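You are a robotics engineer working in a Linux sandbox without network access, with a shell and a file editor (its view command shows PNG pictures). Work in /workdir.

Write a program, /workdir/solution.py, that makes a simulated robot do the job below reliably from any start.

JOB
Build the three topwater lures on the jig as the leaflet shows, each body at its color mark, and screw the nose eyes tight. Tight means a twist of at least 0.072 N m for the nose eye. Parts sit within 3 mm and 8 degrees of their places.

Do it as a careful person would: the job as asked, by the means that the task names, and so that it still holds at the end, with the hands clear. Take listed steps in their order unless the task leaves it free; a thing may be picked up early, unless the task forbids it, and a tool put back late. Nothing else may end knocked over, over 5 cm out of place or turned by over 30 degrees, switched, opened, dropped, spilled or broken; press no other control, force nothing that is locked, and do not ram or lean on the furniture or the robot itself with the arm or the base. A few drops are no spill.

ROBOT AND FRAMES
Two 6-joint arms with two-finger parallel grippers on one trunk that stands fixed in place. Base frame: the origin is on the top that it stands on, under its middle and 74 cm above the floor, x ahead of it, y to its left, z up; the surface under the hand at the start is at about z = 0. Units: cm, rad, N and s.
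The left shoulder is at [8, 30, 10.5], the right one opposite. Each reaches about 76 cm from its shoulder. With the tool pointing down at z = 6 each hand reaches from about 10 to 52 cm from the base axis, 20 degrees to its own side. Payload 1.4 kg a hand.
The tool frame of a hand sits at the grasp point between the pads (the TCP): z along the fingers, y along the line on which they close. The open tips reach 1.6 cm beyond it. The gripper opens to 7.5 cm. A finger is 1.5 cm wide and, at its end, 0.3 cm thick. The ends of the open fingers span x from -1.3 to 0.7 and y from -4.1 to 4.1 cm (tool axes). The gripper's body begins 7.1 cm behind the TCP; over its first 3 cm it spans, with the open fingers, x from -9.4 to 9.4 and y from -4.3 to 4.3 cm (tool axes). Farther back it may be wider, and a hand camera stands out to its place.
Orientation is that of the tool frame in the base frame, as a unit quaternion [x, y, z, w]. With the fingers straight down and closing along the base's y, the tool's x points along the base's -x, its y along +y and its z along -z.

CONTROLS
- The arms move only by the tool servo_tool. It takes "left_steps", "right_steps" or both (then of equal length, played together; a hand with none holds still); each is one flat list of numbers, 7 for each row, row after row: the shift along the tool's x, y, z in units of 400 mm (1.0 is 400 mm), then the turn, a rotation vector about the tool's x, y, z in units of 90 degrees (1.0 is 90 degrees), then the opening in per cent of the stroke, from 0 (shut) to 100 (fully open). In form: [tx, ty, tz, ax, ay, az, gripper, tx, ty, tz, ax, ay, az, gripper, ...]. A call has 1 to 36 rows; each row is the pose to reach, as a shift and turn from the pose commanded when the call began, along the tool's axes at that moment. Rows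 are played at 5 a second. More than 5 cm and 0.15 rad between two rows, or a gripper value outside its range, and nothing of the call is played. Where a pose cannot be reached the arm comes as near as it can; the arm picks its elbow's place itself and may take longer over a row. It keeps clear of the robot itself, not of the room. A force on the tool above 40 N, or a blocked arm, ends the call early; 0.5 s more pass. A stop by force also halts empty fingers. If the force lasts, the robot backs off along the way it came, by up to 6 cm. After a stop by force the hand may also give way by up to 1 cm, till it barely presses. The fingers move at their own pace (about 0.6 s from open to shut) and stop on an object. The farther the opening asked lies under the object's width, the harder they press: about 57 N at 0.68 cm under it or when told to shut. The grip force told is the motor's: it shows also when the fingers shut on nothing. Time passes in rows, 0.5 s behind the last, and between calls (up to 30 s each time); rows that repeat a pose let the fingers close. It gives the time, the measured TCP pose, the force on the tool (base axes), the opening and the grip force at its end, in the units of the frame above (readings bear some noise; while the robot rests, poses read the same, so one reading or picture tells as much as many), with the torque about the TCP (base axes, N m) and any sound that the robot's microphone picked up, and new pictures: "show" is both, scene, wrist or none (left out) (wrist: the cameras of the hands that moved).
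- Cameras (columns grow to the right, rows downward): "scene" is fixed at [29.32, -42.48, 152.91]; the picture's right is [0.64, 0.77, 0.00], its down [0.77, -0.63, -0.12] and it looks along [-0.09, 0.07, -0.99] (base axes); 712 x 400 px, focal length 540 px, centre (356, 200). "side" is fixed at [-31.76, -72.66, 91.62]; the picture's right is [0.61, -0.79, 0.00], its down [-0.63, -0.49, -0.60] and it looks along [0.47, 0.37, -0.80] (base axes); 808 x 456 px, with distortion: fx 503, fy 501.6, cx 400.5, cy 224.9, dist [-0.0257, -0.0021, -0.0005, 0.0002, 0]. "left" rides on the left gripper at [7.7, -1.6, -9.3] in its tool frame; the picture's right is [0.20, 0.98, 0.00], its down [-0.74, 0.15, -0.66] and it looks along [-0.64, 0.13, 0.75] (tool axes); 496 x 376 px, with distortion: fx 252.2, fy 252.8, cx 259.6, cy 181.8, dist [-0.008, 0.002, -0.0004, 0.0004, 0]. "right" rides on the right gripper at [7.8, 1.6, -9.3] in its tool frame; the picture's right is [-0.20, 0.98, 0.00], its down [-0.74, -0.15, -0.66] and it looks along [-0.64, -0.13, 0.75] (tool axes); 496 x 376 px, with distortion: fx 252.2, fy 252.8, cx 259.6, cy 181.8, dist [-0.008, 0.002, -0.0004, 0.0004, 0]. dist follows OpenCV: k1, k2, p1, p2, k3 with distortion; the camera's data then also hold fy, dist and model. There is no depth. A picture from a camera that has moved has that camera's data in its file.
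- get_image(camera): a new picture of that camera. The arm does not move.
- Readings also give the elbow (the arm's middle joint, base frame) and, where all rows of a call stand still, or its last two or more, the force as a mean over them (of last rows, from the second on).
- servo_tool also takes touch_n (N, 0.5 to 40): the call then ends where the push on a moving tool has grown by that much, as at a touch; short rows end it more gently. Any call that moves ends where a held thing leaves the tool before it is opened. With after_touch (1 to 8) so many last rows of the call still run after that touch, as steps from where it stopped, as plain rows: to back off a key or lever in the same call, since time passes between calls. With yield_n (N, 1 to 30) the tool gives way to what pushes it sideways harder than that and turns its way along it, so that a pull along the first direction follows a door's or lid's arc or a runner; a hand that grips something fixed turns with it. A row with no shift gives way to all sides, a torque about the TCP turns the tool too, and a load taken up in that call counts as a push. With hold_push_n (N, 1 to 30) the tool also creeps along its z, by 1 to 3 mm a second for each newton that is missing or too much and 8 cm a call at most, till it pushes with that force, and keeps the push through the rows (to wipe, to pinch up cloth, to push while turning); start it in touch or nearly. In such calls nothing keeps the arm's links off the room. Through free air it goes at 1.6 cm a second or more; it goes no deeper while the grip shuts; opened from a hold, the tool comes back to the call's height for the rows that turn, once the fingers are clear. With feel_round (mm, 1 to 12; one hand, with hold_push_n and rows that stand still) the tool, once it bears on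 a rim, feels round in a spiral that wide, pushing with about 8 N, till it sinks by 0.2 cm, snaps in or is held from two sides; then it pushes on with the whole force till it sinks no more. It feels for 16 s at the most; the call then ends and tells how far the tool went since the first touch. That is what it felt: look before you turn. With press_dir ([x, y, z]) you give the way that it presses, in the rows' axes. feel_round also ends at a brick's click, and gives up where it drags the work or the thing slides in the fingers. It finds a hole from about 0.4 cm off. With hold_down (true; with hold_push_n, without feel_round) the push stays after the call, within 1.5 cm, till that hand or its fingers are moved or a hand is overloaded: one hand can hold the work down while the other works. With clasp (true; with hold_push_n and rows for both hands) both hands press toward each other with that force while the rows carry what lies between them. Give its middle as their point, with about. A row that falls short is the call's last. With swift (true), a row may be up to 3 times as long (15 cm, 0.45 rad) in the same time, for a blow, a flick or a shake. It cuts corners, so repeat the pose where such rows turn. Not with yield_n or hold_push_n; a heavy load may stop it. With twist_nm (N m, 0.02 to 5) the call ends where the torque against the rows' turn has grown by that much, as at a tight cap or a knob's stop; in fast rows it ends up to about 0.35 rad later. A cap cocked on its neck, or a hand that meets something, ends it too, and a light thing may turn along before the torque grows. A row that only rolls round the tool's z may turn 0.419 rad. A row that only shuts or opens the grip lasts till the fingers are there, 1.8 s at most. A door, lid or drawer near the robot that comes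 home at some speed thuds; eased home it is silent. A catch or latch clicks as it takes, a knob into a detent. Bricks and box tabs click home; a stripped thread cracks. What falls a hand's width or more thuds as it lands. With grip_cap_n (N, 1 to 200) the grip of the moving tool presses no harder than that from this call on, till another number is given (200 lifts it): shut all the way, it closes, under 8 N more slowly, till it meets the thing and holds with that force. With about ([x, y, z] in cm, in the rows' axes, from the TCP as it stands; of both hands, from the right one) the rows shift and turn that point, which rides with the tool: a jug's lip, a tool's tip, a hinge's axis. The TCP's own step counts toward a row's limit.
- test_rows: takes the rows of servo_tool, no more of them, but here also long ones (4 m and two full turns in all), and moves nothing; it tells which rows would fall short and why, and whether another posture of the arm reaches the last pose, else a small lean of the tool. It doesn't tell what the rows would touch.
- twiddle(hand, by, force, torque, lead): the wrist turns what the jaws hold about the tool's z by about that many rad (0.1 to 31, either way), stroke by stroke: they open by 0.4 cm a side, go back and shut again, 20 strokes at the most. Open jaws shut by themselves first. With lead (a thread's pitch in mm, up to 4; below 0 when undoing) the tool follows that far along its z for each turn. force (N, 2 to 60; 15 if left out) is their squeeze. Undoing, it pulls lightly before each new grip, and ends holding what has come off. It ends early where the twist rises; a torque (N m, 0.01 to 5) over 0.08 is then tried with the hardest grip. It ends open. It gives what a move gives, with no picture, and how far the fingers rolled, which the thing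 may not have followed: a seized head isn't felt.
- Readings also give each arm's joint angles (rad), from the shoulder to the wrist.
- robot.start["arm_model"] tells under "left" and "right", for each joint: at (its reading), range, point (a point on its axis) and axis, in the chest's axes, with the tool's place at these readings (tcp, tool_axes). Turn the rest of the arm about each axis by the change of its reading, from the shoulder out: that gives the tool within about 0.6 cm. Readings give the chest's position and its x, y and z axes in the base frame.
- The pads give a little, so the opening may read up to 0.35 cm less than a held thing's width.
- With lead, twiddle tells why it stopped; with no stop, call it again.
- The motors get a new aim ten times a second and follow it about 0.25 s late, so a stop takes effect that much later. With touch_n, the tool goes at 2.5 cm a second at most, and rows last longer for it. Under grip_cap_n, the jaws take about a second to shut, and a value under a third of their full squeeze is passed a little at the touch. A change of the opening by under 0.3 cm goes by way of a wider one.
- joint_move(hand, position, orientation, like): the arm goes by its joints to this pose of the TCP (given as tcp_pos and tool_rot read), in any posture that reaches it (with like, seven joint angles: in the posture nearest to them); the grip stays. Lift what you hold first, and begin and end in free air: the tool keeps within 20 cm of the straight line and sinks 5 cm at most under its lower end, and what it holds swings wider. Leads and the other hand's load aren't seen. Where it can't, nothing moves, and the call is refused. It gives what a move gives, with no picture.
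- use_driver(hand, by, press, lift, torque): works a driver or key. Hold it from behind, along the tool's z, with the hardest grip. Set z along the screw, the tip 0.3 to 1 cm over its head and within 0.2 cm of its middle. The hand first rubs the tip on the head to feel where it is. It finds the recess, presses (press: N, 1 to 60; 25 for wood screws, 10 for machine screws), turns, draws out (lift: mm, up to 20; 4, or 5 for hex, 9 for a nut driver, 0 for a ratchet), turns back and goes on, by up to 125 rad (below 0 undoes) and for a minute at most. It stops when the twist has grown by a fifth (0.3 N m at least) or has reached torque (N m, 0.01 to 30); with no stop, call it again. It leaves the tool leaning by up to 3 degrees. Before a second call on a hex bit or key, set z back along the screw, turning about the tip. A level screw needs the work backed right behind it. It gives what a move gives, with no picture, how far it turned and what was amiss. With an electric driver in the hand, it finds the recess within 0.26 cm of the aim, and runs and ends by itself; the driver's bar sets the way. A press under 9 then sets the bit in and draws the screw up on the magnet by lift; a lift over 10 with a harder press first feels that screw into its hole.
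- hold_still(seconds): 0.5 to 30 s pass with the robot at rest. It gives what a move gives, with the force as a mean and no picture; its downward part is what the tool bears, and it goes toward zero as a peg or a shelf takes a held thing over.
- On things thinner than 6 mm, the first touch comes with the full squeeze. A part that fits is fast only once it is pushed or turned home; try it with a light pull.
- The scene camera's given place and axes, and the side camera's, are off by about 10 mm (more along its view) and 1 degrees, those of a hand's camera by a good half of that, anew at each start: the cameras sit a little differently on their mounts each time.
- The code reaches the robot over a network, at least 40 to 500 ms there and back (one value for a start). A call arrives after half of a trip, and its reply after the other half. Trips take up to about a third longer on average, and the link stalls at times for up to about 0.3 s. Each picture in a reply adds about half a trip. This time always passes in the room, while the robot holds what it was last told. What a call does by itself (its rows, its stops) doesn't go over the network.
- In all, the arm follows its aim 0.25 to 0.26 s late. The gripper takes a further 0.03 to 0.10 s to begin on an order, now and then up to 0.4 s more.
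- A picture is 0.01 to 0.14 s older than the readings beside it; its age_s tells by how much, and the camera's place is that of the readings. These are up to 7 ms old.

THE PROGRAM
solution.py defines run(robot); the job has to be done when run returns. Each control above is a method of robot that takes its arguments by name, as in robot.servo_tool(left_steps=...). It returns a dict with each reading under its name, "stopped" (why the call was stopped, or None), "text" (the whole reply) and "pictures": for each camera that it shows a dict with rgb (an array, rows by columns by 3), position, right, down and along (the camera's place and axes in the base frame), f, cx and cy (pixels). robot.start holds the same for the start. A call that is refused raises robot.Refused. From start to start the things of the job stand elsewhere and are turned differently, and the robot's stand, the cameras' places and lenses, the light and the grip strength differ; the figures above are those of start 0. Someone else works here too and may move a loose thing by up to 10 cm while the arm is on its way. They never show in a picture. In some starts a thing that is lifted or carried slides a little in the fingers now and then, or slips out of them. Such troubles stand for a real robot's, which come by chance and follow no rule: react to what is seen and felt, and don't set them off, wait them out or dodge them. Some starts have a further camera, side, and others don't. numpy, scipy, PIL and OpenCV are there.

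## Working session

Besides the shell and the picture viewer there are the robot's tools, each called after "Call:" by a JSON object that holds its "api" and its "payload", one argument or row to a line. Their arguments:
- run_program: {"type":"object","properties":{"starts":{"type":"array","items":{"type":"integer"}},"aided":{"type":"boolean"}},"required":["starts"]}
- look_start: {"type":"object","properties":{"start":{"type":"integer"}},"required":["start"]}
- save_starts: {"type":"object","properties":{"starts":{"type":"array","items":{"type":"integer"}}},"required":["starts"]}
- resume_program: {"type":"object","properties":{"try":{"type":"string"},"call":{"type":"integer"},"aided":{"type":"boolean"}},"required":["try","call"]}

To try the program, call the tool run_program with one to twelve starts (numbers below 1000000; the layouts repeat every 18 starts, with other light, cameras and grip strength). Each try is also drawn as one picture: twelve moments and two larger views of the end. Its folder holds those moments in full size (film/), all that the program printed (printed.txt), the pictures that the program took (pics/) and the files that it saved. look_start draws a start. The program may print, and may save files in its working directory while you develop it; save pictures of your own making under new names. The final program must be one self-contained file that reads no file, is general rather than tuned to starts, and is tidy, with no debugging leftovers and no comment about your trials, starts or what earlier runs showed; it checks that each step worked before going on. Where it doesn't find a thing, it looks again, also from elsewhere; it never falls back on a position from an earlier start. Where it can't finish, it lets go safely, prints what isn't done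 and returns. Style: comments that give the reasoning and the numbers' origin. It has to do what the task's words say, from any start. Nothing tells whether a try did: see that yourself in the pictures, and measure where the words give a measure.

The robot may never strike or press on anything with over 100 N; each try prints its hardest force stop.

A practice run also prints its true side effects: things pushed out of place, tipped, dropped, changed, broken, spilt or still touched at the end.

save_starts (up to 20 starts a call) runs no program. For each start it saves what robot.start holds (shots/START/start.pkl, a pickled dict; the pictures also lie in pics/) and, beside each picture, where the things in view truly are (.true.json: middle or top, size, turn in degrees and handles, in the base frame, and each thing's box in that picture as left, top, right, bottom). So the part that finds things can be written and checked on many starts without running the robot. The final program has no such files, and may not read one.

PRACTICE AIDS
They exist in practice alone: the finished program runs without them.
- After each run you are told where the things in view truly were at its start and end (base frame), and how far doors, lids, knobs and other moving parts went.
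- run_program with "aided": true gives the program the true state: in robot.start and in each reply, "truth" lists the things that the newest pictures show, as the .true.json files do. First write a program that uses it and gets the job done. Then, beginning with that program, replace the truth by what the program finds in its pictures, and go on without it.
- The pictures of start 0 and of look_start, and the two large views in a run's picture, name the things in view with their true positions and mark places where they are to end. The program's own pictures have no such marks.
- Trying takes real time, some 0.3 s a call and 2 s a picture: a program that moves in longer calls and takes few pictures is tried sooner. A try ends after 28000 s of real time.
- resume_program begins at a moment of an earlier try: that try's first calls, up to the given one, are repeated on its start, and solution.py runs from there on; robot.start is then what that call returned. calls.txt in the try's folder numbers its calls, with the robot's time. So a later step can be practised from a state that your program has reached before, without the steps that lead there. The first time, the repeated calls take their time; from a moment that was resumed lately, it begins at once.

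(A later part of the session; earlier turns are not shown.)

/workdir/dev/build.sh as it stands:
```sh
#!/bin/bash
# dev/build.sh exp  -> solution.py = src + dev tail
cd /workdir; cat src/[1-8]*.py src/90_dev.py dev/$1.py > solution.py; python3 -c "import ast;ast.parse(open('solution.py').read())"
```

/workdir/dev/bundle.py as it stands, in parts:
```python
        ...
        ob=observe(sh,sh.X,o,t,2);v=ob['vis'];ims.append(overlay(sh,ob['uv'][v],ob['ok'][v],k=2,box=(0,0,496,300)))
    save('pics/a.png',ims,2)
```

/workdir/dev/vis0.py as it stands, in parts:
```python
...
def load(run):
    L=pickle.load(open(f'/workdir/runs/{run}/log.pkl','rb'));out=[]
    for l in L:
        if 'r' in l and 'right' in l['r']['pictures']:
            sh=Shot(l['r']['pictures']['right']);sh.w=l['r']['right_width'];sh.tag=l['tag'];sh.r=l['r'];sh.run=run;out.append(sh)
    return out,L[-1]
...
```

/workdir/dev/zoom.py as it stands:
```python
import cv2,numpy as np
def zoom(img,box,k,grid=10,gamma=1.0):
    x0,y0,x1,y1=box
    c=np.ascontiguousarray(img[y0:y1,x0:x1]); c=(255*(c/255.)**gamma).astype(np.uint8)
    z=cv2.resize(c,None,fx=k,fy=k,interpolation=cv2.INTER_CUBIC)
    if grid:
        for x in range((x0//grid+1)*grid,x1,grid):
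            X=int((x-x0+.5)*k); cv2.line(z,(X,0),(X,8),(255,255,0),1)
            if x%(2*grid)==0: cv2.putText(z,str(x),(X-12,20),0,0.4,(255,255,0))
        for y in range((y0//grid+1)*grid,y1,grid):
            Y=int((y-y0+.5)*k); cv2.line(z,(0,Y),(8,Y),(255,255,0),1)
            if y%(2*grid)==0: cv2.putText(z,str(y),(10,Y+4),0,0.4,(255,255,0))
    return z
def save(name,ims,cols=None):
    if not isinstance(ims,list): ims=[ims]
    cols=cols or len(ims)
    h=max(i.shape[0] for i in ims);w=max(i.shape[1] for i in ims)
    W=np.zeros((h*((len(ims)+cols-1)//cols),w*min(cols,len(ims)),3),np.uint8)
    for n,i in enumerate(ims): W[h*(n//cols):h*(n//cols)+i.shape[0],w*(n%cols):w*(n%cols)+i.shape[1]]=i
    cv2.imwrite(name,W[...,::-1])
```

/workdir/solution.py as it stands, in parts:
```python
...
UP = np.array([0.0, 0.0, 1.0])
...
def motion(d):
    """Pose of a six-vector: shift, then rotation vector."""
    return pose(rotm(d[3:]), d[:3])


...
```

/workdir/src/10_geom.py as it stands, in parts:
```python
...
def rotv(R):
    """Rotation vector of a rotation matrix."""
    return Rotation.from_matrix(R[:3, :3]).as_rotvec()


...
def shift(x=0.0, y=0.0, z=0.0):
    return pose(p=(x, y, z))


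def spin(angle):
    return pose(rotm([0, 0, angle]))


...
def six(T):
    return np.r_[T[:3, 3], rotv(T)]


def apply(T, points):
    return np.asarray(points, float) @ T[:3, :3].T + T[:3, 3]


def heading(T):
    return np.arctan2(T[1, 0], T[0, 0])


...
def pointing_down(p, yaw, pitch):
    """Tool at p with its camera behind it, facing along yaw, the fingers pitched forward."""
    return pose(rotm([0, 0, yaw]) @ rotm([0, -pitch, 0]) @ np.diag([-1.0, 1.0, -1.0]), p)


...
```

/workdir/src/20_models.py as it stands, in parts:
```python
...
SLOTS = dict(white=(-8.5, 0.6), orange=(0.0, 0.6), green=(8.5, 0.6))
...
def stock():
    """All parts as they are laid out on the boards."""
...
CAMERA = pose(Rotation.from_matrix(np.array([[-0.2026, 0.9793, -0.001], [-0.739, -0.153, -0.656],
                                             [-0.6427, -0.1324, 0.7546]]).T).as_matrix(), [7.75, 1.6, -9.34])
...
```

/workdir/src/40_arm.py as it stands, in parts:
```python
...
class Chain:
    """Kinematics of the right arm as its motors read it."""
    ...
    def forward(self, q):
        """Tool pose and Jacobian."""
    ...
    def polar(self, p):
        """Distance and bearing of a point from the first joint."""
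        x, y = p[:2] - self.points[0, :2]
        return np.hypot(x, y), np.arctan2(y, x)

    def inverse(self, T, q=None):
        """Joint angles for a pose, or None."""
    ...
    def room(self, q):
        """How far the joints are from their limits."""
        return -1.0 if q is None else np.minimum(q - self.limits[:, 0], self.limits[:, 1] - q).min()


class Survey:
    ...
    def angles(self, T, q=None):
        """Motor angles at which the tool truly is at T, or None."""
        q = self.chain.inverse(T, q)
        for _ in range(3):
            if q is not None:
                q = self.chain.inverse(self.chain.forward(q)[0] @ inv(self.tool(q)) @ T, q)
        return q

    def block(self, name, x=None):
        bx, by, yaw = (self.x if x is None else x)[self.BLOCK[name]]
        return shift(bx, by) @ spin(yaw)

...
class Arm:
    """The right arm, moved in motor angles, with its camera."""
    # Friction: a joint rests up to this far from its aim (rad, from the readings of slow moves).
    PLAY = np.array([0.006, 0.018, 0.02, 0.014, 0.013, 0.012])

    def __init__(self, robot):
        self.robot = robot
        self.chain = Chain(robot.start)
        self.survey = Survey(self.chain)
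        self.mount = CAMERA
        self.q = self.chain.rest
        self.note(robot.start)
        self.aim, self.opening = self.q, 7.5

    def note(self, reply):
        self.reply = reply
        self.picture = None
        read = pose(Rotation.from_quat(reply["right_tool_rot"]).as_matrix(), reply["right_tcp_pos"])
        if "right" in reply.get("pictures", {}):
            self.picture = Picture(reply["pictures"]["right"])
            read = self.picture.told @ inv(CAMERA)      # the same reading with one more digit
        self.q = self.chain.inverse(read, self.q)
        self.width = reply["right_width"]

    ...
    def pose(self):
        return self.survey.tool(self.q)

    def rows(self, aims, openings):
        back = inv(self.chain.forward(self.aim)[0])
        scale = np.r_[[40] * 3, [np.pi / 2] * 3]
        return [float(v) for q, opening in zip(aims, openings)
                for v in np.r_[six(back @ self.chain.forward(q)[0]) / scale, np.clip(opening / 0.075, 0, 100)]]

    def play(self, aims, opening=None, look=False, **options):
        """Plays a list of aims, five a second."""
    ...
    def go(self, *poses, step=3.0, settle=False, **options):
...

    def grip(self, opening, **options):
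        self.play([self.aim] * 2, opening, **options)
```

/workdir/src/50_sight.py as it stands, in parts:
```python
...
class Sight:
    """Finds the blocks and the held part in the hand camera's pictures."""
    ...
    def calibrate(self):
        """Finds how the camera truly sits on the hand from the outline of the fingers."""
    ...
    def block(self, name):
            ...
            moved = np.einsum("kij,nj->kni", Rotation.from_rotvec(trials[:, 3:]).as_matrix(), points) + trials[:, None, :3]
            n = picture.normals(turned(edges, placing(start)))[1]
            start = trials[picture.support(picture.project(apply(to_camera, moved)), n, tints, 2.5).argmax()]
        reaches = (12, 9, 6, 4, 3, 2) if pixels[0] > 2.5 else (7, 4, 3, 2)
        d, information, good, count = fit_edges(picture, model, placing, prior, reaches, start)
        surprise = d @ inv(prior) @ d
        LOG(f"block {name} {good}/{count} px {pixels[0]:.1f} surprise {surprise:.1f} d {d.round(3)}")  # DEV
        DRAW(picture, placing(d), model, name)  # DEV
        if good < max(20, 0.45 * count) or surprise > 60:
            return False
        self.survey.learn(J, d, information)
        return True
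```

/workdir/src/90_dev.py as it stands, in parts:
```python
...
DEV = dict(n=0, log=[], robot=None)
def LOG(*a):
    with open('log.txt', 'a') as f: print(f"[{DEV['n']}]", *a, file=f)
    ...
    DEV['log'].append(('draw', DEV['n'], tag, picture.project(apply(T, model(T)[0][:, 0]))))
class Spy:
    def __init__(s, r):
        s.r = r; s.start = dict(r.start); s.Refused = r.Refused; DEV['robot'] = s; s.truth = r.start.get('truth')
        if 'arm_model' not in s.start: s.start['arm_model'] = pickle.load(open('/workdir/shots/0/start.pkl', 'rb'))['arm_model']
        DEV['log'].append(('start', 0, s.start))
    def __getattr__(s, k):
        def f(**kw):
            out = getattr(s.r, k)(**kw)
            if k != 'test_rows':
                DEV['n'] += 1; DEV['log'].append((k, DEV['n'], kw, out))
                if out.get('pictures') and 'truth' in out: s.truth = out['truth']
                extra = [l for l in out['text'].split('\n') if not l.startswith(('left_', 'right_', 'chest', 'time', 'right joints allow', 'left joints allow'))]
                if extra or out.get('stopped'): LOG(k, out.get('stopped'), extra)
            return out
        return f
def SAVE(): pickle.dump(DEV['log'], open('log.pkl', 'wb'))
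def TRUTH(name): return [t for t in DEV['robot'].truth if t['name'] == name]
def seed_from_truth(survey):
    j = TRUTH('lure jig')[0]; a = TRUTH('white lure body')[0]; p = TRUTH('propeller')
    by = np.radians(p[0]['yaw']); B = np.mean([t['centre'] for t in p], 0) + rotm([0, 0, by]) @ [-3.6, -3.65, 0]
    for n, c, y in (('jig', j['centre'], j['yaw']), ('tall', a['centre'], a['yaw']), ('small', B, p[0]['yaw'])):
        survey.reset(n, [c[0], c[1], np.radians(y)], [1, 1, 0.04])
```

```bash
cd /workdir; python3 - <<'E'
s=open('src/40_arm.py').read()
s=s.replace("""    PLAY = np.array([0.006, 0.018, 0.02, 0.014, 0.013, 0.012])
""","""    PLAY = np.array([0.006, 0.018, 0.02, 0.014, 0.013, 0.012])
    LAG = np.array([0.0035, 0.008, 0.0095, 0.0085, 0.0075, 0.0065])
""")
s=s.replace("""    def grip(self""","""    def jump(self, T):
        \"\"\"Goes by the joints, which also tells the robot an absolute aim.\"\"\"
        q = self.survey.angles(T, self.q)
        told = self.chain.forward(q)[0]
        self.note(self.robot.joint_move(hand="right", position=told[:3, 3].tolist(),
                                        orientation=Rotation.from_matrix(told[:3, :3]).as_quat().tolist()))
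        self.aim = q

    def creep(self, T, step=0.4, **options):
        \"\"\"A short move that allows for the friction: each joint's aim leads it by its lag.\"\"\"
        goal = self.survey.angles(T, self.q)
        miss, lead = goal - self.q, self.aim - self.q
        pulling = lead * np.sign(miss) > 0.6 * self.LAG
        lead = np.where(pulling, np.clip(lead, -2 * self.LAG, 2 * self.LAG), np.sign(miss) * self.LAG)
        lead = np.where(np.abs(miss) < 0.0012, 0.7 * np.clip(self.aim - self.q, -self.LAG, self.LAG), lead)
        n = int(np.ceil(norm(T[:3, 3] - self.pose[:3, 3]) / step + 0.01))
        self.play([self.q + lead + miss * i / n for i in range(1, n + 1)], **options)

    def fine(self, T, point=(0, 0, 0), tolerance=0.04, tries=6, **options):
        for _ in range(tries):
            if norm(apply(T, point) - apply(self.pose, point)) < tolerance:
                break
            self.creep(T, **options)
        LOG('fine', _, apply(self.pose, point) - apply(T, point), rotv(self.pose @ inv(T)))  # DEV

    def look(self):
        self.note(self.robot.servo_tool(right_steps=self.rows([self.aim], [self.opening]), show="wrist"))

    def grip(self""")
open('src/40_arm.py','w').write(s)
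E
cat > dev/exp2.py <<'E'

def run(robot):
    robot = Spy(robot)
    try: main(robot)
    finally: SAVE()
def T_(n): LOG(n, [(t['centre'], t['yaw'], t['tilt']) for t in TRUTH(n)])
def main(robot):
    arm = Arm(robot); parts = stock(); sight = Sight(arm, parts); sv = arm.survey
    LOG('cal', sight.calibrate(), six(inv(CAMERA) @ arm.mount))
    seed_from_truth(sv)
    D = np.radians; J = sv.block('jig')[:3, 3]; az = arm.chain.polar(J)[1]
    arm.jump(pointing_down(J + [6, 0, 16], az, D(5))); arm.look(); sight.block('jig')
    arm.go(pointing_down(J + [0, 0, 9], az, D(0)), look=True, opening=4); sight.block('jig')
    LOG('cal', sight.calibrate(), six(inv(CAMERA) @ arm.mount))
    arm.go(pointing_down(J + [0, 0, 12], az-.7, D(10)), look=True); sight.block('jig')
    arm.go(pointing_down(J + [0, 0, 20], az, D(15)))
    for k, colour in ((2, 'green'), (1, 'orange')):
        part = parts[k]
        P = (sv.block('tall') @ part.place)[:3, 3]; yaw = heading(sv.block('tall')) + D(90) + D(30); pitch = D(12)
        arm.go(pointing_down(P * [1, 1, 0] + [-3, -3, 20], yaw, D(18)), look=True, opening=3); sight.block('tall')
        P = (sv.block('tall') @ part.place)[:3, 3]
        arm.go(pointing_down(P + [0, 0, 15], yaw, pitch), look=True); sight.block('tall')
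        P = (sv.block('tall') @ part.place)[:3, 3]
        arm.go(pointing_down(P + [0, 0, 8], yaw, pitch), look=True, settle=True); sight.block('tall')
        P = (sv.block('tall') @ part.place)[:3, 3]
        arm.fine(pointing_down(P + [0, 0, 8], yaw, pitch))
        arm.grip(0, look=True); sight.block('tall'); LOG('w', arm.width, arm.reply['right_force']); T_('lure shaft')
        part.place = inv(arm.pose) @ sv.block('tall') @ part.place; part.host = 'hand'; LOG('hold', six(part.place))
        arm.creep(shift(z=2.0) @ arm.pose, look=True); T_('lure shaft'); LOG(apply(arm.pose @ part.place, [0, 0, 5.3]))
        arm.go(shift(z=6.5) @ arm.pose)
        S = lambda z: sv.block('jig') @ shift(*SLOTS[colour], 2.2 + z) @ inv(part.place)
        arm.go(S(7.5), S(3), look=True, settle=True); sight.block('jig'); T_('lure shaft'); LOG(apply(arm.pose @ part.place, [0, 0, 5.3]))
        arm.fine(S(2.0), part.place[:3, 3]); arm.look(); sight.block('jig'); T_('lure shaft')
        arm.fine(S(1.7), part.place[:3, 3])
        for z in (1.2, .7, .2, -.2, -.5):
            arm.creep(S(z)); LOG(z, apply(inv(sv.block('jig')) @ arm.pose, part.place[:3, 3]), arm.reply['right_force'])
        arm.look(); T_('lure shaft')
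        arm.grip(3, look=True); T_('lure shaft')
        part.host = 'jig'; part.place = shift(*SLOTS[colour], 2.2)
        arm.go(shift(z=7) @ arm.pose, look=True); sight.block('jig'); T_('lure shaft')
        arm.go(shift(z=3) @ arm.pose, look=True); sight.block('jig'); T_('lure shaft')
E
dev/build.sh exp2
cat > dev/view.py <<'E'
"""python3 dev/view.py run out cols scale [crop x0,y0,x1,y1|-] calls...  (pictures of those calls, with overlays, turned upright)"""
import sys,pickle,cv2,numpy as np
sys.path.insert(0,'dev')
from zoom import save
run,cols,k,crop=sys.argv[1],int(sys.argv[2]),float(sys.argv[3]),sys.argv[4]
L=pickle.load(open(f'runs/{run}/log.pkl','rb'));ims=[]
pics={e[1]:(e[3] if e[0]!='start' else e[2]).get('pictures',{}) for e in L if e[0]!='draw'}
for a in sys.argv[5:] or [str(n) for n in pics if 'right' in pics[n]]:
    cam={'s':'scene','l':'left','d':'side'}.get(a[0],'right');n=int(a.strip('sldn'));im=pics[n][cam]['rgb']
    x0,y0,x1,y1=(0,0,im.shape[1],im.shape[0]) if crop=='-' else map(int,crop.split(','))
    z=cv2.resize(np.ascontiguousarray(im[y0:y1,x0:x1]),None,fx=k,fy=k,interpolation=cv2.INTER_CUBIC if k>1 else cv2.INTER_AREA)
    if cam=='right' and not a.endswith('n'):
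        for e in L:
            if e[0]=='draw' and e[1]==n:
                for p in e[3]:
                    if np.abs(p).max()<2000: cv2.circle(z,tuple(((p-[x0,y0]+.5)*k*16-8).astype(int)),12,(0,255,255),-1,cv2.LINE_AA,4)
    if cam in('right','left'): z=np.ascontiguousarray(z[::-1,::-1])
    cv2.putText(z,a,(3,14),0,.5,(255,255,0));ims.append(z)
save('pics/a.png',ims,cols)
E
```

```text
(no output)
```

Call:
{"api": "run_program", "payload": {
  "starts": [0],
  "aided": true
}}

```text
start 0: the program crashed; ended at 8 s after 4 calls; force stops 0; side effects: none; picture: runs/009_start0/film.png
truly, at the start (base frame, cm): lure jig middle [21.0, -35.0, 1.1], turned -90.0 degrees; lure shaft middle [29.9, -2.9, 7.2], turned -109.0 degrees; propeller middle [19.5, -66.6, 3.2], turned -95.0 degrees; red bead middle [13.1, -59.4, 3.3], turned -95.0 degrees; white lure body middle [21.6, -6.9, 4.3], turned -109.0 degrees; red lure head middle [13.4, -11.0, 3.4], turned -109.0 degrees; lure shaft middle [27.8, -9.1, 7.2], turned -109.0 degrees; propeller middle [18.9, -73.4, 3.2], turned -95.0 degrees; red bead middle [12.5, -65.8, 3.3], turned -95.0 degrees; orange lure body middle [19.5, -13.1, 3.8], turned -109.0 degrees; propeller middle [25.8, -67.2, 3.2], turned -95.0 degrees; black lure head middle [17.6, 1.3, 3.4], turned -109.0 degrees; lure shaft middle [25.6, -15.2, 7.2], turned -109.0 degrees; propeller middle [25.2, -74.0, 3.2], turned -95.0 degrees; red bead middle [12.0, -72.3, 3.3], turned -95.0 degrees; green lure body middle [23.7, -0.8, 4.3], turned -109.0 degrees
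truly, at the end (base frame, cm): lure jig middle [21.0, -35.0, 1.1], turned -90.0 degrees; lure shaft middle [29.9, -2.9, 7.2], turned -109.0 degrees; propeller middle [19.5, -66.6, 3.2], turned -95.0 degrees; red bead middle [13.1, -59.4, 3.3], turned -95.0 degrees; white lure body middle [21.6, -6.9, 4.3], turned -109.0 degrees; red lure head middle [13.4, -11.0, 3.4], turned -109.0 degrees; lure shaft middle [27.8, -9.1, 7.2], turned -109.0 degrees; propeller middle [18.9, -73.4, 3.2], turned -95.0 degrees; red bead middle [12.5, -65.8, 3.3], turned -95.0 degrees; orange lure body middle [19.5, -13.1, 3.8], turned -109.0 degrees; propeller middle [25.8, -67.2, 3.2], turned -95.0 degrees; black lure head middle [17.6, 1.3, 3.4], turned -109.0 degrees; lure shaft middle [25.6, -15.2, 7.2], turned -109.0 degrees; propeller middle [25.2, -74.0, 3.2], turned -95.0 degrees; red bead middle [12.0, -72.3, 3.3], turned -95.0 degrees; green lure body middle [23.7, -0.8, 4.3], turned -109.0 degrees
Traceback (most recent call last):
  File "solution.py", line 703, in run
    try: main(robot)
         ~~~~^^^^^^^
  File "solution.py", line 715, in main
    arm.go(pointing_down(J + [0, 0, 20], az, D(15)))
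    ~~~~~~^^^^^^^^^^^^^^^^^^^^^^^^^^^^^^^^^^^^^^^^^^
  File "solution.py", line 555, in go
    path += self.line(path[-1], T, step)
            ~~~~~~~~~^^^^^^^^^^^^^^^^^^^
  File "solution.py", line 541, in line
    raise Stuck("a pose is out of reach")
<run_path>.Stuck: a pose is out of reach
```

```bash
cd /workdir; cat runs/009_start0/log.txt; cat > dev/lib.py <<'E'
import glob,pickle,sys
src=''.join(open(f).read() for f in sorted(glob.glob('/workdir/src/[1-8]*.py')))+open('/workdir/src/90_dev.py').read()
exec(compile(src,'src','exec'))
def LOG(*a): print(*a)
def start(s): return pickle.load(open(f'/workdir/shots/{s}/start.pkl','rb'))
E
cat > dev/t5.py <<'E'
from lib import *
c=Chain(start(0));D=np.radians
for off in (0,60,90):
  print('yaw off',off)
  for pitch in (-5,0,5,10,15,20,25,30,35):
    row=[]
    for r in (12,15,18,21,25,30,35,40,45,50,55,59):
        z=[z for z in np.arange(3,34,.5) if c.room(c.inverse(pointing_down([6+r,-30,z],D(off),D(pitch))))>0.01]
        row.append(max(z) if z else 0)
    print(pitch,row and np.array(row))
E
python3 dev/t5.py
```

```text
[0] cal 0.9074074074074074 [-0.161  0.494  0.249 -0.004  0.004  0.004]
[2] block jig 41/59 px 28.5 surprise 10.6 d [ 0.285  0.438 -2.055 -0.036  0.009  0.084]
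[3] block jig 67/151 px 4.3 surprise 57.8 d [ 0.709 -0.38  -0.06  -0.041  0.007 -0.02 ]
[3] cal 0.9907407407407407 [-0.158  0.494  0.231 -0.005  0.004  0.003]
[4] block jig 78/102 px 4.4 surprise 29.3 d [-0.421 -0.497  0.913  0.007  0.022  0.008]
yaw off 0
-5 [14.5 15.  15.5 16.  15.5 14.  11.5  7.5  0.   0.   0.   0. ]
0 [15.5 16.5 17.  17.5 17.5 16.5 14.5 10.5  4.5  0.   0.   0. ]
5 [16.5 18.  18.5 19.  19.5 18.5 17.  14.   9.   0.   0.   0. ]
10 [17.5 19.  20.5 21.  21.5 21.  19.5 17.  12.5  4.5  0.   0. ]
15 [19.  20.5 22.  23.  23.5 23.  22.  20.  16.   9.5  0.   0. ]
20 [20.5 22.5 24.  25.  25.5 25.5 24.5 22.5 19.  13.5  0.   0. ]
25 [22.  24.  25.5 27.  27.5 28.  27.  25.5 22.  17.   8.5  0. ]
30 [24.  26.  28.  29.  30.  30.  29.5 28.  25.  20.  13.   4. ]
35 [26.  28.  30.  31.  32.  32.5 32.  30.5 27.5 23.  17.  10. ]
yaw off 60
-5 [14.  15.  16.  16.5 16.5 15.5 14.  11.   5.5  0.   0.   0. ]
0 [14.5 16.  17.  17.5 17.5 17.  15.5 12.5  7.5  0.   0.   0. ]
5 [15.  16.5 17.5 18.  18.5 18.  16.5 14.   9.5  0.   0.   0. ]
10 [15.5 17.  18.  19.  19.5 19.  18.  15.5 11.5  4.   0.   0. ]
15 [15.5 17.5 18.5 19.5 20.  20.  19.  17.  13.   6.5  0.   0. ]
20 [15.5 17.5 19.  20.  21.  21.  20.  18.  14.5  9.   0.   0. ]
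25 [15.  17.5 19.5 20.5 21.5 22.  21.  19.5 16.5 11.   0.   0. ]
30 [14.  17.  19.5 21.  22.  23.  22.5 21.  18.  13.   0.   0. ]
35 [12.5 16.  19.  21.  22.5 23.5 23.5 22.  19.5 14.5  5.5  0. ]
yaw off 90
-5 [13.5 15.  16.  17.  17.5 17.5 16.  14.  10.   3.   0.   0. ]
0 [13.5 15.  16.  17.  17.5 17.5 16.  14.  10.   3.   0.   0. ]
5 [13.5 15.  16.  17.  17.5 17.  16.  13.5 10.   3.5  0.   0. ]
10 [13.  14.5 16.  16.5 17.  17.  16.  13.5 10.   3.   0.   0. ]
15 [12.5 14.  15.5 16.5 17.  16.5 15.5 13.5  9.5  3.   0.   0. ]
20 [11.5 13.5 15.  15.5 16.5 16.5 15.5 13.   9.5  0.   0.   0. ]
25 [10.5 12.5 14.  15.  16.  16.  15.  12.5  9.   0.   0.   0. ]
30 [ 9.5 11.5 13.  14.  15.  15.  14.  12.   8.5  0.   0.   0. ]
35 [ 0.  10.5 12.  13.  14.  14.5 13.5 11.5  7.5  0.   0.   0. ]
```

```bash
cd /workdir; python3 dev/view.py 009_start0 3 1 - 2 3 4
```

```text
(no output)
```

View /workdir/pics/a.png

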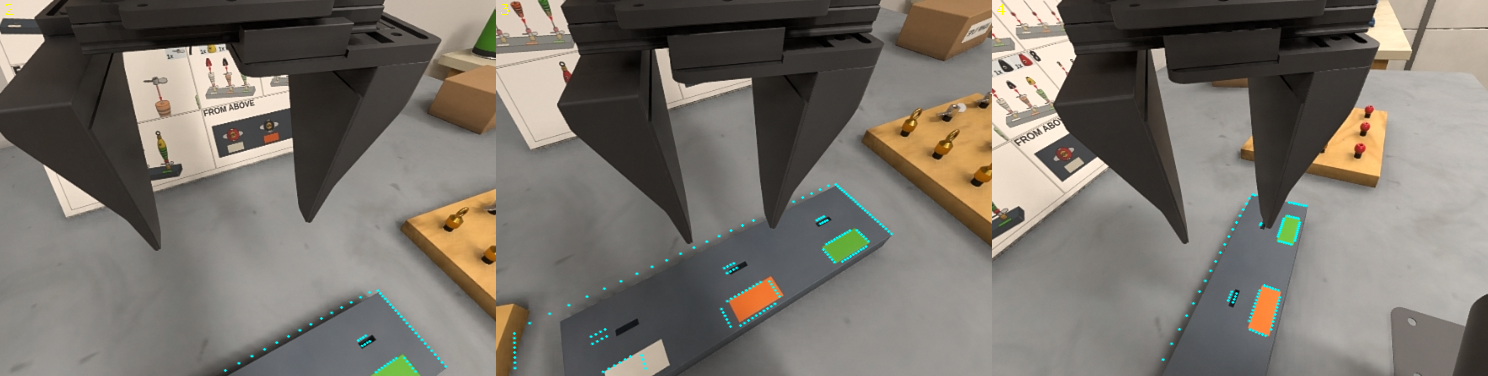

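```bash
cd /workdir; sed -i 's/0.45 \* count/0.65 * count/' src/50_sight.py
python3 - <<'E'
s=open('dev/exp2.py').read()
s=s.replace("J + [6, 0, 16], az, D(5)","J + [0, 0, 13], az, D(0)").replace("[0, 0, 20], az, D(15)","[0, 0, 20], az, D(20)")
open('dev/exp2.py','w').write(s)
E
dev/build.sh exp2
```

```text
(no output)
```

Call:
{"api": "run_program", "payload": {
  "starts": [0],
  "aided": true
}}

```text
start 0: the program crashed; ended at 50 s after 33 calls; force stops 0; side effects: none; picture: runs/010_start0/film.png
truly, at the start (base frame, cm): lure jig middle [21.0, -35.0, 1.1], turned -90.0 degrees; lure shaft middle [29.9, -2.9, 7.2], turned -109.0 degrees; propeller middle [19.5, -66.6, 3.2], turned -95.0 degrees; red bead middle [13.1, -59.4, 3.3], turned -95.0 degrees; white lure body middle [21.6, -6.9, 4.3], turned -109.0 degrees; red lure head middle [13.4, -11.0, 3.4], turned -109.0 degrees; lure shaft middle [27.8, -9.1, 7.2], turned -109.0 degrees; propeller middle [18.9, -73.4, 3.2], turned -95.0 degrees; red bead middle [12.5, -65.8, 3.3], turned -95.0 degrees; orange lure body middle [19.5, -13.1, 3.8], turned -109.0 degrees; propeller middle [25.8, -67.2, 3.2], turned -95.0 degrees; black lure head middle [17.6, 1.3, 3.4], turned -109.0 degrees; lure shaft middle [25.6, -15.2, 7.2], turned -109.0 degrees; propeller middle [25.2, -74.0, 3.2], turned -95.0 degrees; red bead middle [12.0, -72.3, 3.3], turned -95.0 degrees; green lure body middle [23.7, -0.8, 4.3], turned -109.0 degrees
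truly, at the end (base frame, cm): lure jig middle [21.0, -35.0, 1.1], turned -90.0 degrees; lure shaft middle [29.9, -2.9, 7.2], turned -109.0 degrees; propeller middle [19.5, -66.6, 3.2], turned -95.0 degrees; red bead middle [13.1, -59.4, 3.3], turned -95.0 degrees; white lure body middle [21.6, -6.9, 4.3], turned -109.0 degrees; red lure head middle [13.4, -11.0, 3.4], turned -109.0 degrees; lure shaft middle [27.8, -9.1, 7.2], turned -109.0 degrees; propeller middle [18.9, -73.4, 3.2], turned -95.0 degrees; red bead middle [12.5, -65.8, 3.3], turned -95.0 degrees; orange lure body middle [19.5, -13.1, 3.8], turned -109.0 degrees; propeller middle [25.8, -67.2, 3.2], turned -95.0 degrees; black lure head middle [17.6, 1.3, 3.4], turned -109.0 degrees; lure shaft middle [28.4, -41.3, 1.8], turned -71.0 degrees; propeller middle [25.2, -74.0, 3.2], turned -95.0 degrees; red bead middle [12.0, -72.3, 3.3], turned -95.0 degrees; green lure body middle [23.7, -0.8, 4.3], turned -109.0 degrees
Traceback (most recent call last):
  File "solution.py", line 703, in run
    try: main(robot)
         ~~~~^^^^^^^
  File "solution.py", line 740, in main
    arm.go(shift(z=3) @ arm.pose, look=True); sight.block('jig'); T_('lure shaft')
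    ~~~~~~^^^^^^^^^^^^^^^^^^^^^^^^^^^^^^^^^^
  File "solution.py", line 555, in go
    path += self.line(path[-1], T, step)
            ~~~~~~~~~^^^^^^^^^^^^^^^^^^^
  File "solution.py", line 541, in line
    raise Stuck("a pose is out of reach")
<run_path>.Stuck: a pose is out of reach
```

```bash
cd /workdir; cat > dev/last.sh <<'E'
#!/bin/bash
cd /workdir; ls -d runs/* | sort | tail -1 | sed 's,runs/,,'
E
chmod +x dev/last.sh; cat runs/$(dev/last.sh)/log.txt
```

```text
[0] cal 0.9074074074074074 [-0.161  0.494  0.249 -0.004  0.004  0.004]
[2] block jig 149/158 px 22.6 surprise 1.6 d [ 0.123  0.071 -0.023  0.004  0.013  0.088]
[3] block jig 156/161 px 1.3 surprise 1.0 d [-0.068  0.009  0.015  0.002  0.002 -0.001]
[3] cal 0.9907407407407407 [-0.161  0.494  0.236 -0.004  0.004  0.003]
[4] block jig 87/102 px 3.0 surprise 0.5 d [-0.114  0.027 -0.035 -0.001  0.001  0.   ]
[6] block tall 129/141 px 14.3 surprise 0.8 d [ 0.115 -0.479 -0.007  0.003 -0.004  0.017]
[7] block tall 109/118 px 1.5 surprise 2.5 d [-0.011 -0.026 -0.096 -0.002  0.001  0.004]
[8] block tall 113/128 px 1.5 surprise 0.5 d [ 0.034  0.028 -0.001 -0.001 -0.    -0.001]
[9] fine 1 [0.03  0.015 0.015] [-0.001  0.004  0.001]
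[10] block tall 112/129 px 0.3 surprise 5.5 d [ 0.01   0.024 -0.014 -0.001  0.     0.   ]
[10] w 0.14 [1.7, 2.0, 2.1]
[10] lure shaft [([29.9, -2.9, 7.2], -109.0, 0), ([27.8, -9.1, 7.2], -109.0, 0), ([25.6, -15.2, 7.2], -109.0, 0)]
[10] hold [ 1.677  0.028  7.841  2.628 -1.499 -0.268]
[11] lure shaft [([29.9, -2.9, 7.2], -109.0, 0), ([27.8, -9.1, 7.2], -109.0, 0), ([25.6, -15.3, 9.1], -108.0, 0)]
[11] [ 25.73  -15.575   9.144]
[13] block jig 175/179 px 4.0 surprise 1.1 d [-0.18   0.048 -0.005 -0.005  0.003 -0.001]
[13] lure shaft [([29.9, -2.9, 7.2], -109.0, 0), ([27.8, -9.1, 7.2], -109.0, 0), ([21.5, -43.6, 10.4], -84.0, 0)]
[13] [ 21.603 -43.841  10.41 ]
[19] fine 5 [-0.067  0.079 -0.031] [ 0.001  0.004 -0.   ]
[20] block jig 175/178 px 0.5 surprise 2.1 d [ 0.014  0.016  0.011  0.     0.001 -0.001]
[20] lure shaft [([29.9, -2.9, 7.2], -109.0, 0), ([27.8, -9.1, 7.2], -109.0, 0), ([21.5, -43.4, 9.5], -82.0, 0)]
[25] fine 5 [-0.035  0.014 -0.005] [ 0.002 -0.001 -0.004]
[26] 1.2 [8.447 0.428 3.522] [1.4, -1.7, 4.0]
[27] 0.7 [8.429 0.483 3.482] [2.4, -1.6, 12.0]
[28] 0.2 [8.491 0.479 3.449] [-0.3, -0.3, 16.9]
[29] -0.2 [8.447 0.477 3.451] [0.4, -0.8, 21.6]
[30] -0.5 [8.513 0.431 3.415] [-0.1, 0.5, 23.1]
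[31] lure shaft [([29.9, -2.9, 7.2], -109.0, 0), ([27.8, -9.1, 7.2], -109.0, 0), ([21.3, -43.4, 8.9], -82.0, 1)]
[32] lure shaft [([29.9, -2.9, 7.2], -109.0, 0), ([27.8, -9.1, 7.2], -109.0, 0), ([28.4, -41.3, 2.0], -71.0, 101)]
[33] block jig 158/178 px 0.9 surprise 1.0 d [-0.003  0.005 -0.039  0.001 -0.001  0.001]
[33] lure shaft [([29.9, -2.9, 7.2], -109.0, 0), ([27.8, -9.1, 7.2], -109.0, 0), ([28.4, -41.3, 1.8], -71.0, 105)]
```

```bash
cd /workdir; python3 dev/view.py 010_start0 3 2.0 130,0,380,260 10n 11n 13n 20n 31n 32n
```

```text
(no output)
```

View /workdir/pics/a.png

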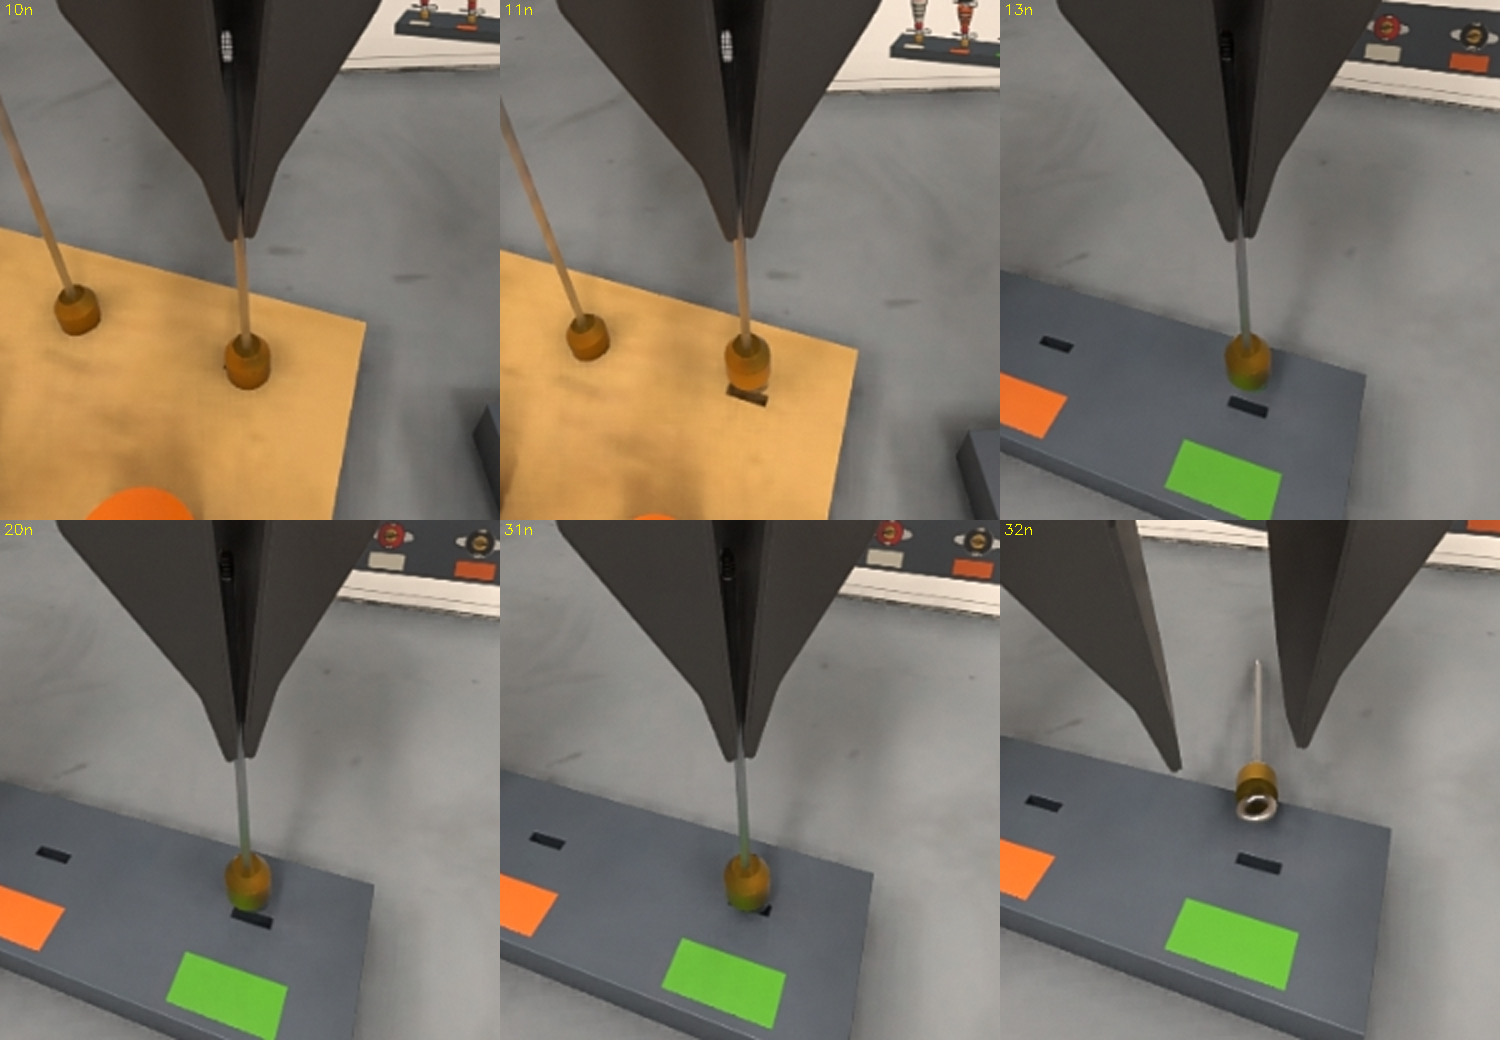

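```bash
cd /workdir
python3 - <<'E'
s=open('src/90_dev.py').read()
a=s.index('class Spy');b=s.index('def SAVE')
s=s[:a]+'''class Spy:
    def __init__(s, r, replay=None):
        s.r = r; s.Refused = r.Refused; DEV['robot'] = s; s.tape = []; s.cmd = None; s.fix = False
        if replay is None and r.start['time'] > 0: replay = open('/workdir/dev/resume.txt').read().split()
        if replay:
            L = pickle.load(open(f'/workdir/runs/{replay[0]}/log.pkl', 'rb')); s.start = L[0][2]
            s.tape = [e for e in L[1:] if e[0] != 'draw' and e[1] <= int(replay[1])]
        else: s.start = dict(r.start)
        s.truth = s.start.get('truth')
        DEV['log'].append(('start', 0, s.start))
    def __getattr__(s, k):
        def f(**kw):
            sc = np.r_[[40] * 3, [np.pi / 2] * 3]
            if k == 'test_rows':
                if s.tape: return dict(text='every row is in reach', stopped=None)
                return s.r.test_rows(**kw)
            if s.tape:
                e = s.tape.pop(0); assert e[0] == k, (e[0], k, e[1]); kw, out = e[2], e[3]; s.fix = True
                if k == 'joint_move' and kw['hand'] == 'right': s.cmd = pose(Rotation.from_quat(kw['orientation']).as_matrix(), kw['position'])
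                elif k == 'servo_tool' and s.cmd is not None and 'right_steps' in kw and not out['stopped'] and not set(kw) & {'hold_push_n', 'yield_n'}:
                    s.cmd = s.cmd @ motion(np.array(kw['right_steps'][-7:-1]) * sc)
                elif k != 'get_image': s.cmd = None
            else:
                if s.fix and k == 'servo_tool' and s.cmd is not None and 'right_steps' in kw:
                    a = DEV['arm']; E = inv(s.cmd) @ a.chain.forward(a.aim)[0]; LOG('resume fix', six(E))
                    R = np.array(kw['right_steps']).reshape(-1, 7)
                    for r in R: r[:6] = six(E @ motion(r[:6] * sc)) / sc
                    kw['right_steps'] = R.ravel().tolist()
                if k != 'get_image': s.fix = False
                out = getattr(s.r, k)(**kw)
            DEV['n'] += 1; DEV['log'].append((k, DEV['n'], kw, out))
            if out.get('pictures') and 'truth' in out: s.truth = out['truth']
            extra = [l for l in out['text'].split('\\n') if not l.startswith(('left_', 'right_', 'chest', 'time', 'right joints allow', 'left joints allow'))]
            if extra or out.get('stopped'): LOG(k, out.get('stopped'), extra)
            return out
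        return f
'''+s[b:]+'''
def T_(n): LOG(n, [(t['centre'], t['yaw'], t['tilt']) for t in TRUTH(n)])
def dev_run(robot, main):
    robot = Spy(robot)
    try: main(robot)
    except Exception:
        import traceback; LOG(traceback.format_exc()[-700:])
    finally: SAVE()
'''
open('src/90_dev.py','w').write(s)
s=open('src/40_arm.py').read()
s=s.replace("        self.robot = robot\n","        self.robot = robot\n        DEV['arm'] = self  # DEV\n")
open('src/40_arm.py','w').write(s)
s=open('dev/exp2.py').read()
s='\ndef run(robot): dev_run(robot, main)\n'+s[s.index('def main'):]
a=s.index("        for z in (1.2");b=s.index("        arm.look(); T_('lure shaft')\n        arm.grip(3")
s=s[:a]+'''        where = lambda: LOG(apply(inv(sv.block('jig')) @ arm.pose, part.place[:3, 3]), arm.reply['right_force'], arm.width)
        arm.creep(S(1.2)); where()
        arm.note(robot.servo_tool(right_steps=arm.rows([arm.aim] * 3, [0] * 3), hold_push_n=8, feel_round=4, press_dir=(arm.pose[:3, :3].T @ -UP).tolist(), show='wrist')); where(); T_('lure shaft')
        LOG(robot.test_rows(right_steps=[0, 0, 0, 0, 0, 0, 0.])['text'])
        arm.aim = arm.q
'''+s[b:]
s=s.replace("arm.go(shift(z=3) @ arm.pose, look=True)","arm.go(pointing_down(arm.pose[:3, 3] + [0, 0, 3], heading(arm.pose) + np.pi, D(20)), look=True)")
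s=s.replace("        arm.go(shift(z=7)","        arm.jump(shift(z=2) @ arm.pose)\n        arm.go(shift(z=4)")
open('dev/exp2.py','w').write(s)
E
dev/build.sh exp2; echo 010_start0 25 > dev/resume.txt; sed -n '1,4p;24,28p' runs/010_start0/calls.txt | cut -c1-150
```

```text
1 2.0 s joint_move
2 2.9 s servo_tool
3 5.5 s servo_tool
4 8.6 s servo_tool
24 38.4 s servo_tool
25 39.2 s servo_tool
26 40.3 s servo_tool
27 41.4 s servo_tool
28 42.7 s servo_tool
```

Call:
{"api": "resume_program", "payload": {
  "try": "010_start0",
  "call": 25,
  "aided": true
}}

```text
start 0: the program ran to its end; ended at 65 s after 7 calls; force stops 0; side effects: none; picture: runs/011_start0/film.png
truly, at the start (base frame, cm): lure jig middle [21.0, -35.0, 1.1], turned -90.0 degrees; lure shaft middle [29.9, -2.9, 7.2], turned -109.0 degrees; propeller middle [19.5, -66.6, 3.2], turned -95.0 degrees; red bead middle [13.1, -59.4, 3.3], turned -95.0 degrees; white lure body middle [21.6, -6.9, 4.3], turned -109.0 degrees; red lure head middle [13.4, -11.0, 3.4], turned -109.0 degrees; lure shaft middle [27.8, -9.1, 7.2], turned -109.0 degrees; propeller middle [18.9, -73.4, 3.2], turned -95.0 degrees; red bead middle [12.5, -65.8, 3.3], turned -95.0 degrees; orange lure body middle [19.5, -13.1, 3.8], turned -109.0 degrees; propeller middle [25.8, -67.2, 3.2], turned -95.0 degrees; black lure head middle [17.6, 1.3, 3.4], turned -109.0 degrees; lure shaft middle [25.6, -15.2, 7.2], turned -109.0 degrees; propeller middle [25.2, -74.0, 3.2], turned -95.0 degrees; red bead middle [12.0, -72.3, 3.3], turned -95.0 degrees; green lure body middle [23.7, -0.8, 4.3], turned -109.0 degrees
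truly, at the end (base frame, cm): lure jig middle [21.0, -35.0, 1.1], turned -90.0 degrees; lure shaft middle [29.9, -2.9, 7.2], turned -109.0 degrees; propeller middle [19.5, -66.6, 3.2], turned -95.0 degrees; red bead middle [13.1, -59.4, 3.3], turned -95.0 degrees; white lure body middle [21.6, -6.9, 4.3], turned -109.0 degrees; red lure head middle [13.4, -11.0, 3.4], turned -109.0 degrees; lure shaft middle [27.8, -9.1, 7.2], turned -109.0 degrees; propeller middle [18.9, -73.4, 3.2], turned -95.0 degrees; red bead middle [12.5, -65.8, 3.3], turned -95.0 degrees; orange lure body middle [19.5, -13.1, 3.8], turned -109.0 degrees; propeller middle [25.8, -67.2, 3.2], turned -95.0 degrees; black lure head middle [17.6, 1.3, 3.4], turned -109.0 degrees; lure shaft middle [28.5, -42.9, 1.8], turned -85.0 degrees; propeller middle [25.2, -74.0, 3.2], turned -95.0 degrees; red bead middle [12.0, -72.3, 3.3], turned -95.0 degrees; green lure body middle [23.7, -0.8, 4.3], turned -109.0 degrees
```

```bash
cd /workdir; dev/last.sh; sed -n '/^\[25\]/,$p' runs/$(dev/last.sh)/log.txt
```

```text
011_start0
[25] fine 5 [-0.035  0.014 -0.005] [ 0.002 -0.001 -0.004]
[25] resume fix [ 0.  0.  0. -0. -0. -0.]
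[26] [8.42  0.385 3.53 ] [2.0, -3.3, 3.0] 0.19
[27] servo_tool None ['the right tool went since the first touch: [-0.01, 0.03, -0.01]']
[27] [8.549 0.515 3.509] [-1.0, 1.4, 10.3] 0.19
[27] lure shaft [([29.9, -2.9, 7.2], -109.0, 0), ([27.8, -9.1, 7.2], -109.0, 0), ([21.4, -43.5, 8.9], -81.0, 2)]
[27] every row is in reach
[28] lure shaft [([29.9, -2.9, 7.2], -109.0, 0), ([27.8, -9.1, 7.2], -109.0, 0), ([21.4, -43.5, 8.9], -81.0, 2)]
[29] lure shaft [([29.9, -2.9, 7.2], -109.0, 0), ([27.8, -9.1, 7.2], -109.0, 0), ([23.9, -43.1, 8.4], -74.0, 21)]
[31] block jig 163/177 px 0.9 surprise 3.9 d [-0.058  0.041  0.002  0.001 -0.003 -0.002]
[31] lure shaft [([29.9, -2.9, 7.2], -109.0, 0), ([27.8, -9.1, 7.2], -109.0, 0), ([28.5, -42.9, 1.8], -85.0, 105)]
[31] Traceback (most recent call last):
  File "solution.py", line 726, in dev_run
    try: main(robot)
         ~~~~^^^^^^^
  File "solution.py", line 770, in main
    arm.go(pointing_down(arm.pose[:3, 3] + [0, 0, 3], heading(arm.pose) + np.pi, D(20)), look=True); sight.block('jig'); T_('lure shaft')
    ~~~~~~^^^^^^^^^^^^^^^^^^^^^^^^^^^^^^^^^^^^^^^^^^^^^^^^^^^^^^^^^^^^^^^^^^^^^^^^^^^^^^^^^^^^^^^^^
  File "solution.py", line 556, in go
    path += self.line(path[-1], T, step)
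            ~~~~~~~~~^^^^^^^^^^^^^^^^^^^
  File "solution.py", line 542, in line
    raise Stuck("a pose is out of reach")
<run_path>.Stuck: a pose is out of reach
```

```bash
cd /workdir; python3 - <<'E'
s=open('dev/exp2.py').read()
a=s.index("        arm.creep(S(1.2))");b=s.index("        arm.look(); T_('lure shaft')\n        arm.grip(3")
s=s[:a]+'''        yaw_now = lambda: [t['yaw'] for t in TRUTH('lure shaft') if t['centre'][1] < -25][-1]
        for dyaw, dy in ((-9, 0), (-5, 0), (-2, 0), (0, .12), (0, -.12), (0, 0)):
            arm.look()
            e = D(yaw_now()) - heading(arm.pose @ part.place)
            part.place = part.place @ spin(e); LOG('---', dyaw, dy, 'roll', np.degrees(e))
            S = lambda z: sv.block('jig') @ shift(*SLOTS[colour], 2.2 + z) @ shift(y=dy) @ spin(D(dyaw)) @ inv(part.place)
            arm.go(S(1.7), settle=True); arm.fine(S(1.5), part.place[:3, 3])
            for z in (1.2, .9, .5, .1):
                arm.creep(S(z)); where()
            arm.look(); T_('lure shaft')
            if dy or dyaw: arm.creep(shift(z=1.5) @ arm.pose)
        arm.creep(S(-.3)); where()
'''+s[b:]
s=s.replace("        arm.jump(shift(z=2) @ arm.pose)\n        arm.go(shift(z=4)","        arm.go(shift(z=5)")
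s=s.replace("pointing_down(arm.pose[:3, 3] + [0, 0, 3], heading(arm.pose) + np.pi, D(20))","pointing_down(arm.pose[:3, 3] * [1, 1, 0] + [0, 0, 19], az, D(20))")
s=s.replace("((2, 'green'), (1, 'orange'))","((2, 'green'),)")
open('dev/exp2.py','w').write(s)
E
dev/build.sh exp2
```

```text
(no output)
```

Call:
{"api": "resume_program", "payload": {
  "try": "010_start0",
  "call": 25,
  "aided": true
}}

```text
start 0: the program ran to its end; ended at 132 s after 82 calls; force stops 0; side effects: none; picture: runs/012_start0/film.png
truly, at the start (base frame, cm): lure jig middle [21.0, -35.0, 1.1], turned -90.0 degrees; lure shaft middle [29.9, -2.9, 7.2], turned -109.0 degrees; propeller middle [19.5, -66.6, 3.2], turned -95.0 degrees; red bead middle [13.1, -59.4, 3.3], turned -95.0 degrees; white lure body middle [21.6, -6.9, 4.3], turned -109.0 degrees; red lure head middle [13.4, -11.0, 3.4], turned -109.0 degrees; lure shaft middle [27.8, -9.1, 7.2], turned -109.0 degrees; propeller middle [18.9, -73.4, 3.2], turned -95.0 degrees; red bead middle [12.5, -65.8, 3.3], turned -95.0 degrees; orange lure body middle [19.5, -13.1, 3.8], turned -109.0 degrees; propeller middle [25.8, -67.2, 3.2], turned -95.0 degrees; black lure head middle [17.6, 1.3, 3.4], turned -109.0 degrees; lure shaft middle [25.6, -15.2, 7.2], turned -109.0 degrees; propeller middle [25.2, -74.0, 3.2], turned -95.0 degrees; red bead middle [12.0, -72.3, 3.3], turned -95.0 degrees; green lure body middle [23.7, -0.8, 4.3], turned -109.0 degrees
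truly, at the end (base frame, cm): lure jig middle [21.0, -35.0, 1.1], turned -90.0 degrees; lure shaft middle [29.9, -2.9, 7.2], turned -109.0 degrees; propeller middle [19.5, -66.6, 3.2], turned -95.0 degrees; red bead middle [13.1, -59.4, 3.3], turned -95.0 degrees; white lure body middle [21.6, -6.9, 4.3], turned -109.0 degrees; red lure head middle [13.4, -11.0, 3.4], turned -109.0 degrees; lure shaft middle [27.8, -9.1, 7.2], turned -109.0 degrees; propeller middle [18.9, -73.4, 3.2], turned -95.0 degrees; red bead middle [12.5, -65.8, 3.3], turned -95.0 degrees; orange lure body middle [19.5, -13.1, 3.8], turned -109.0 degrees; propeller middle [25.8, -67.2, 3.2], turned -95.0 degrees; black lure head middle [17.6, 1.3, 3.4], turned -109.0 degrees; lure shaft middle [21.6, -43.5, 7.5], turned -91.0 degrees; propeller middle [25.2, -74.0, 3.2], turned -95.0 degrees; red bead middle [12.0, -72.3, 3.3], turned -95.0 degrees; green lure body middle [23.7, -0.8, 4.3], turned -109.0 degrees
```

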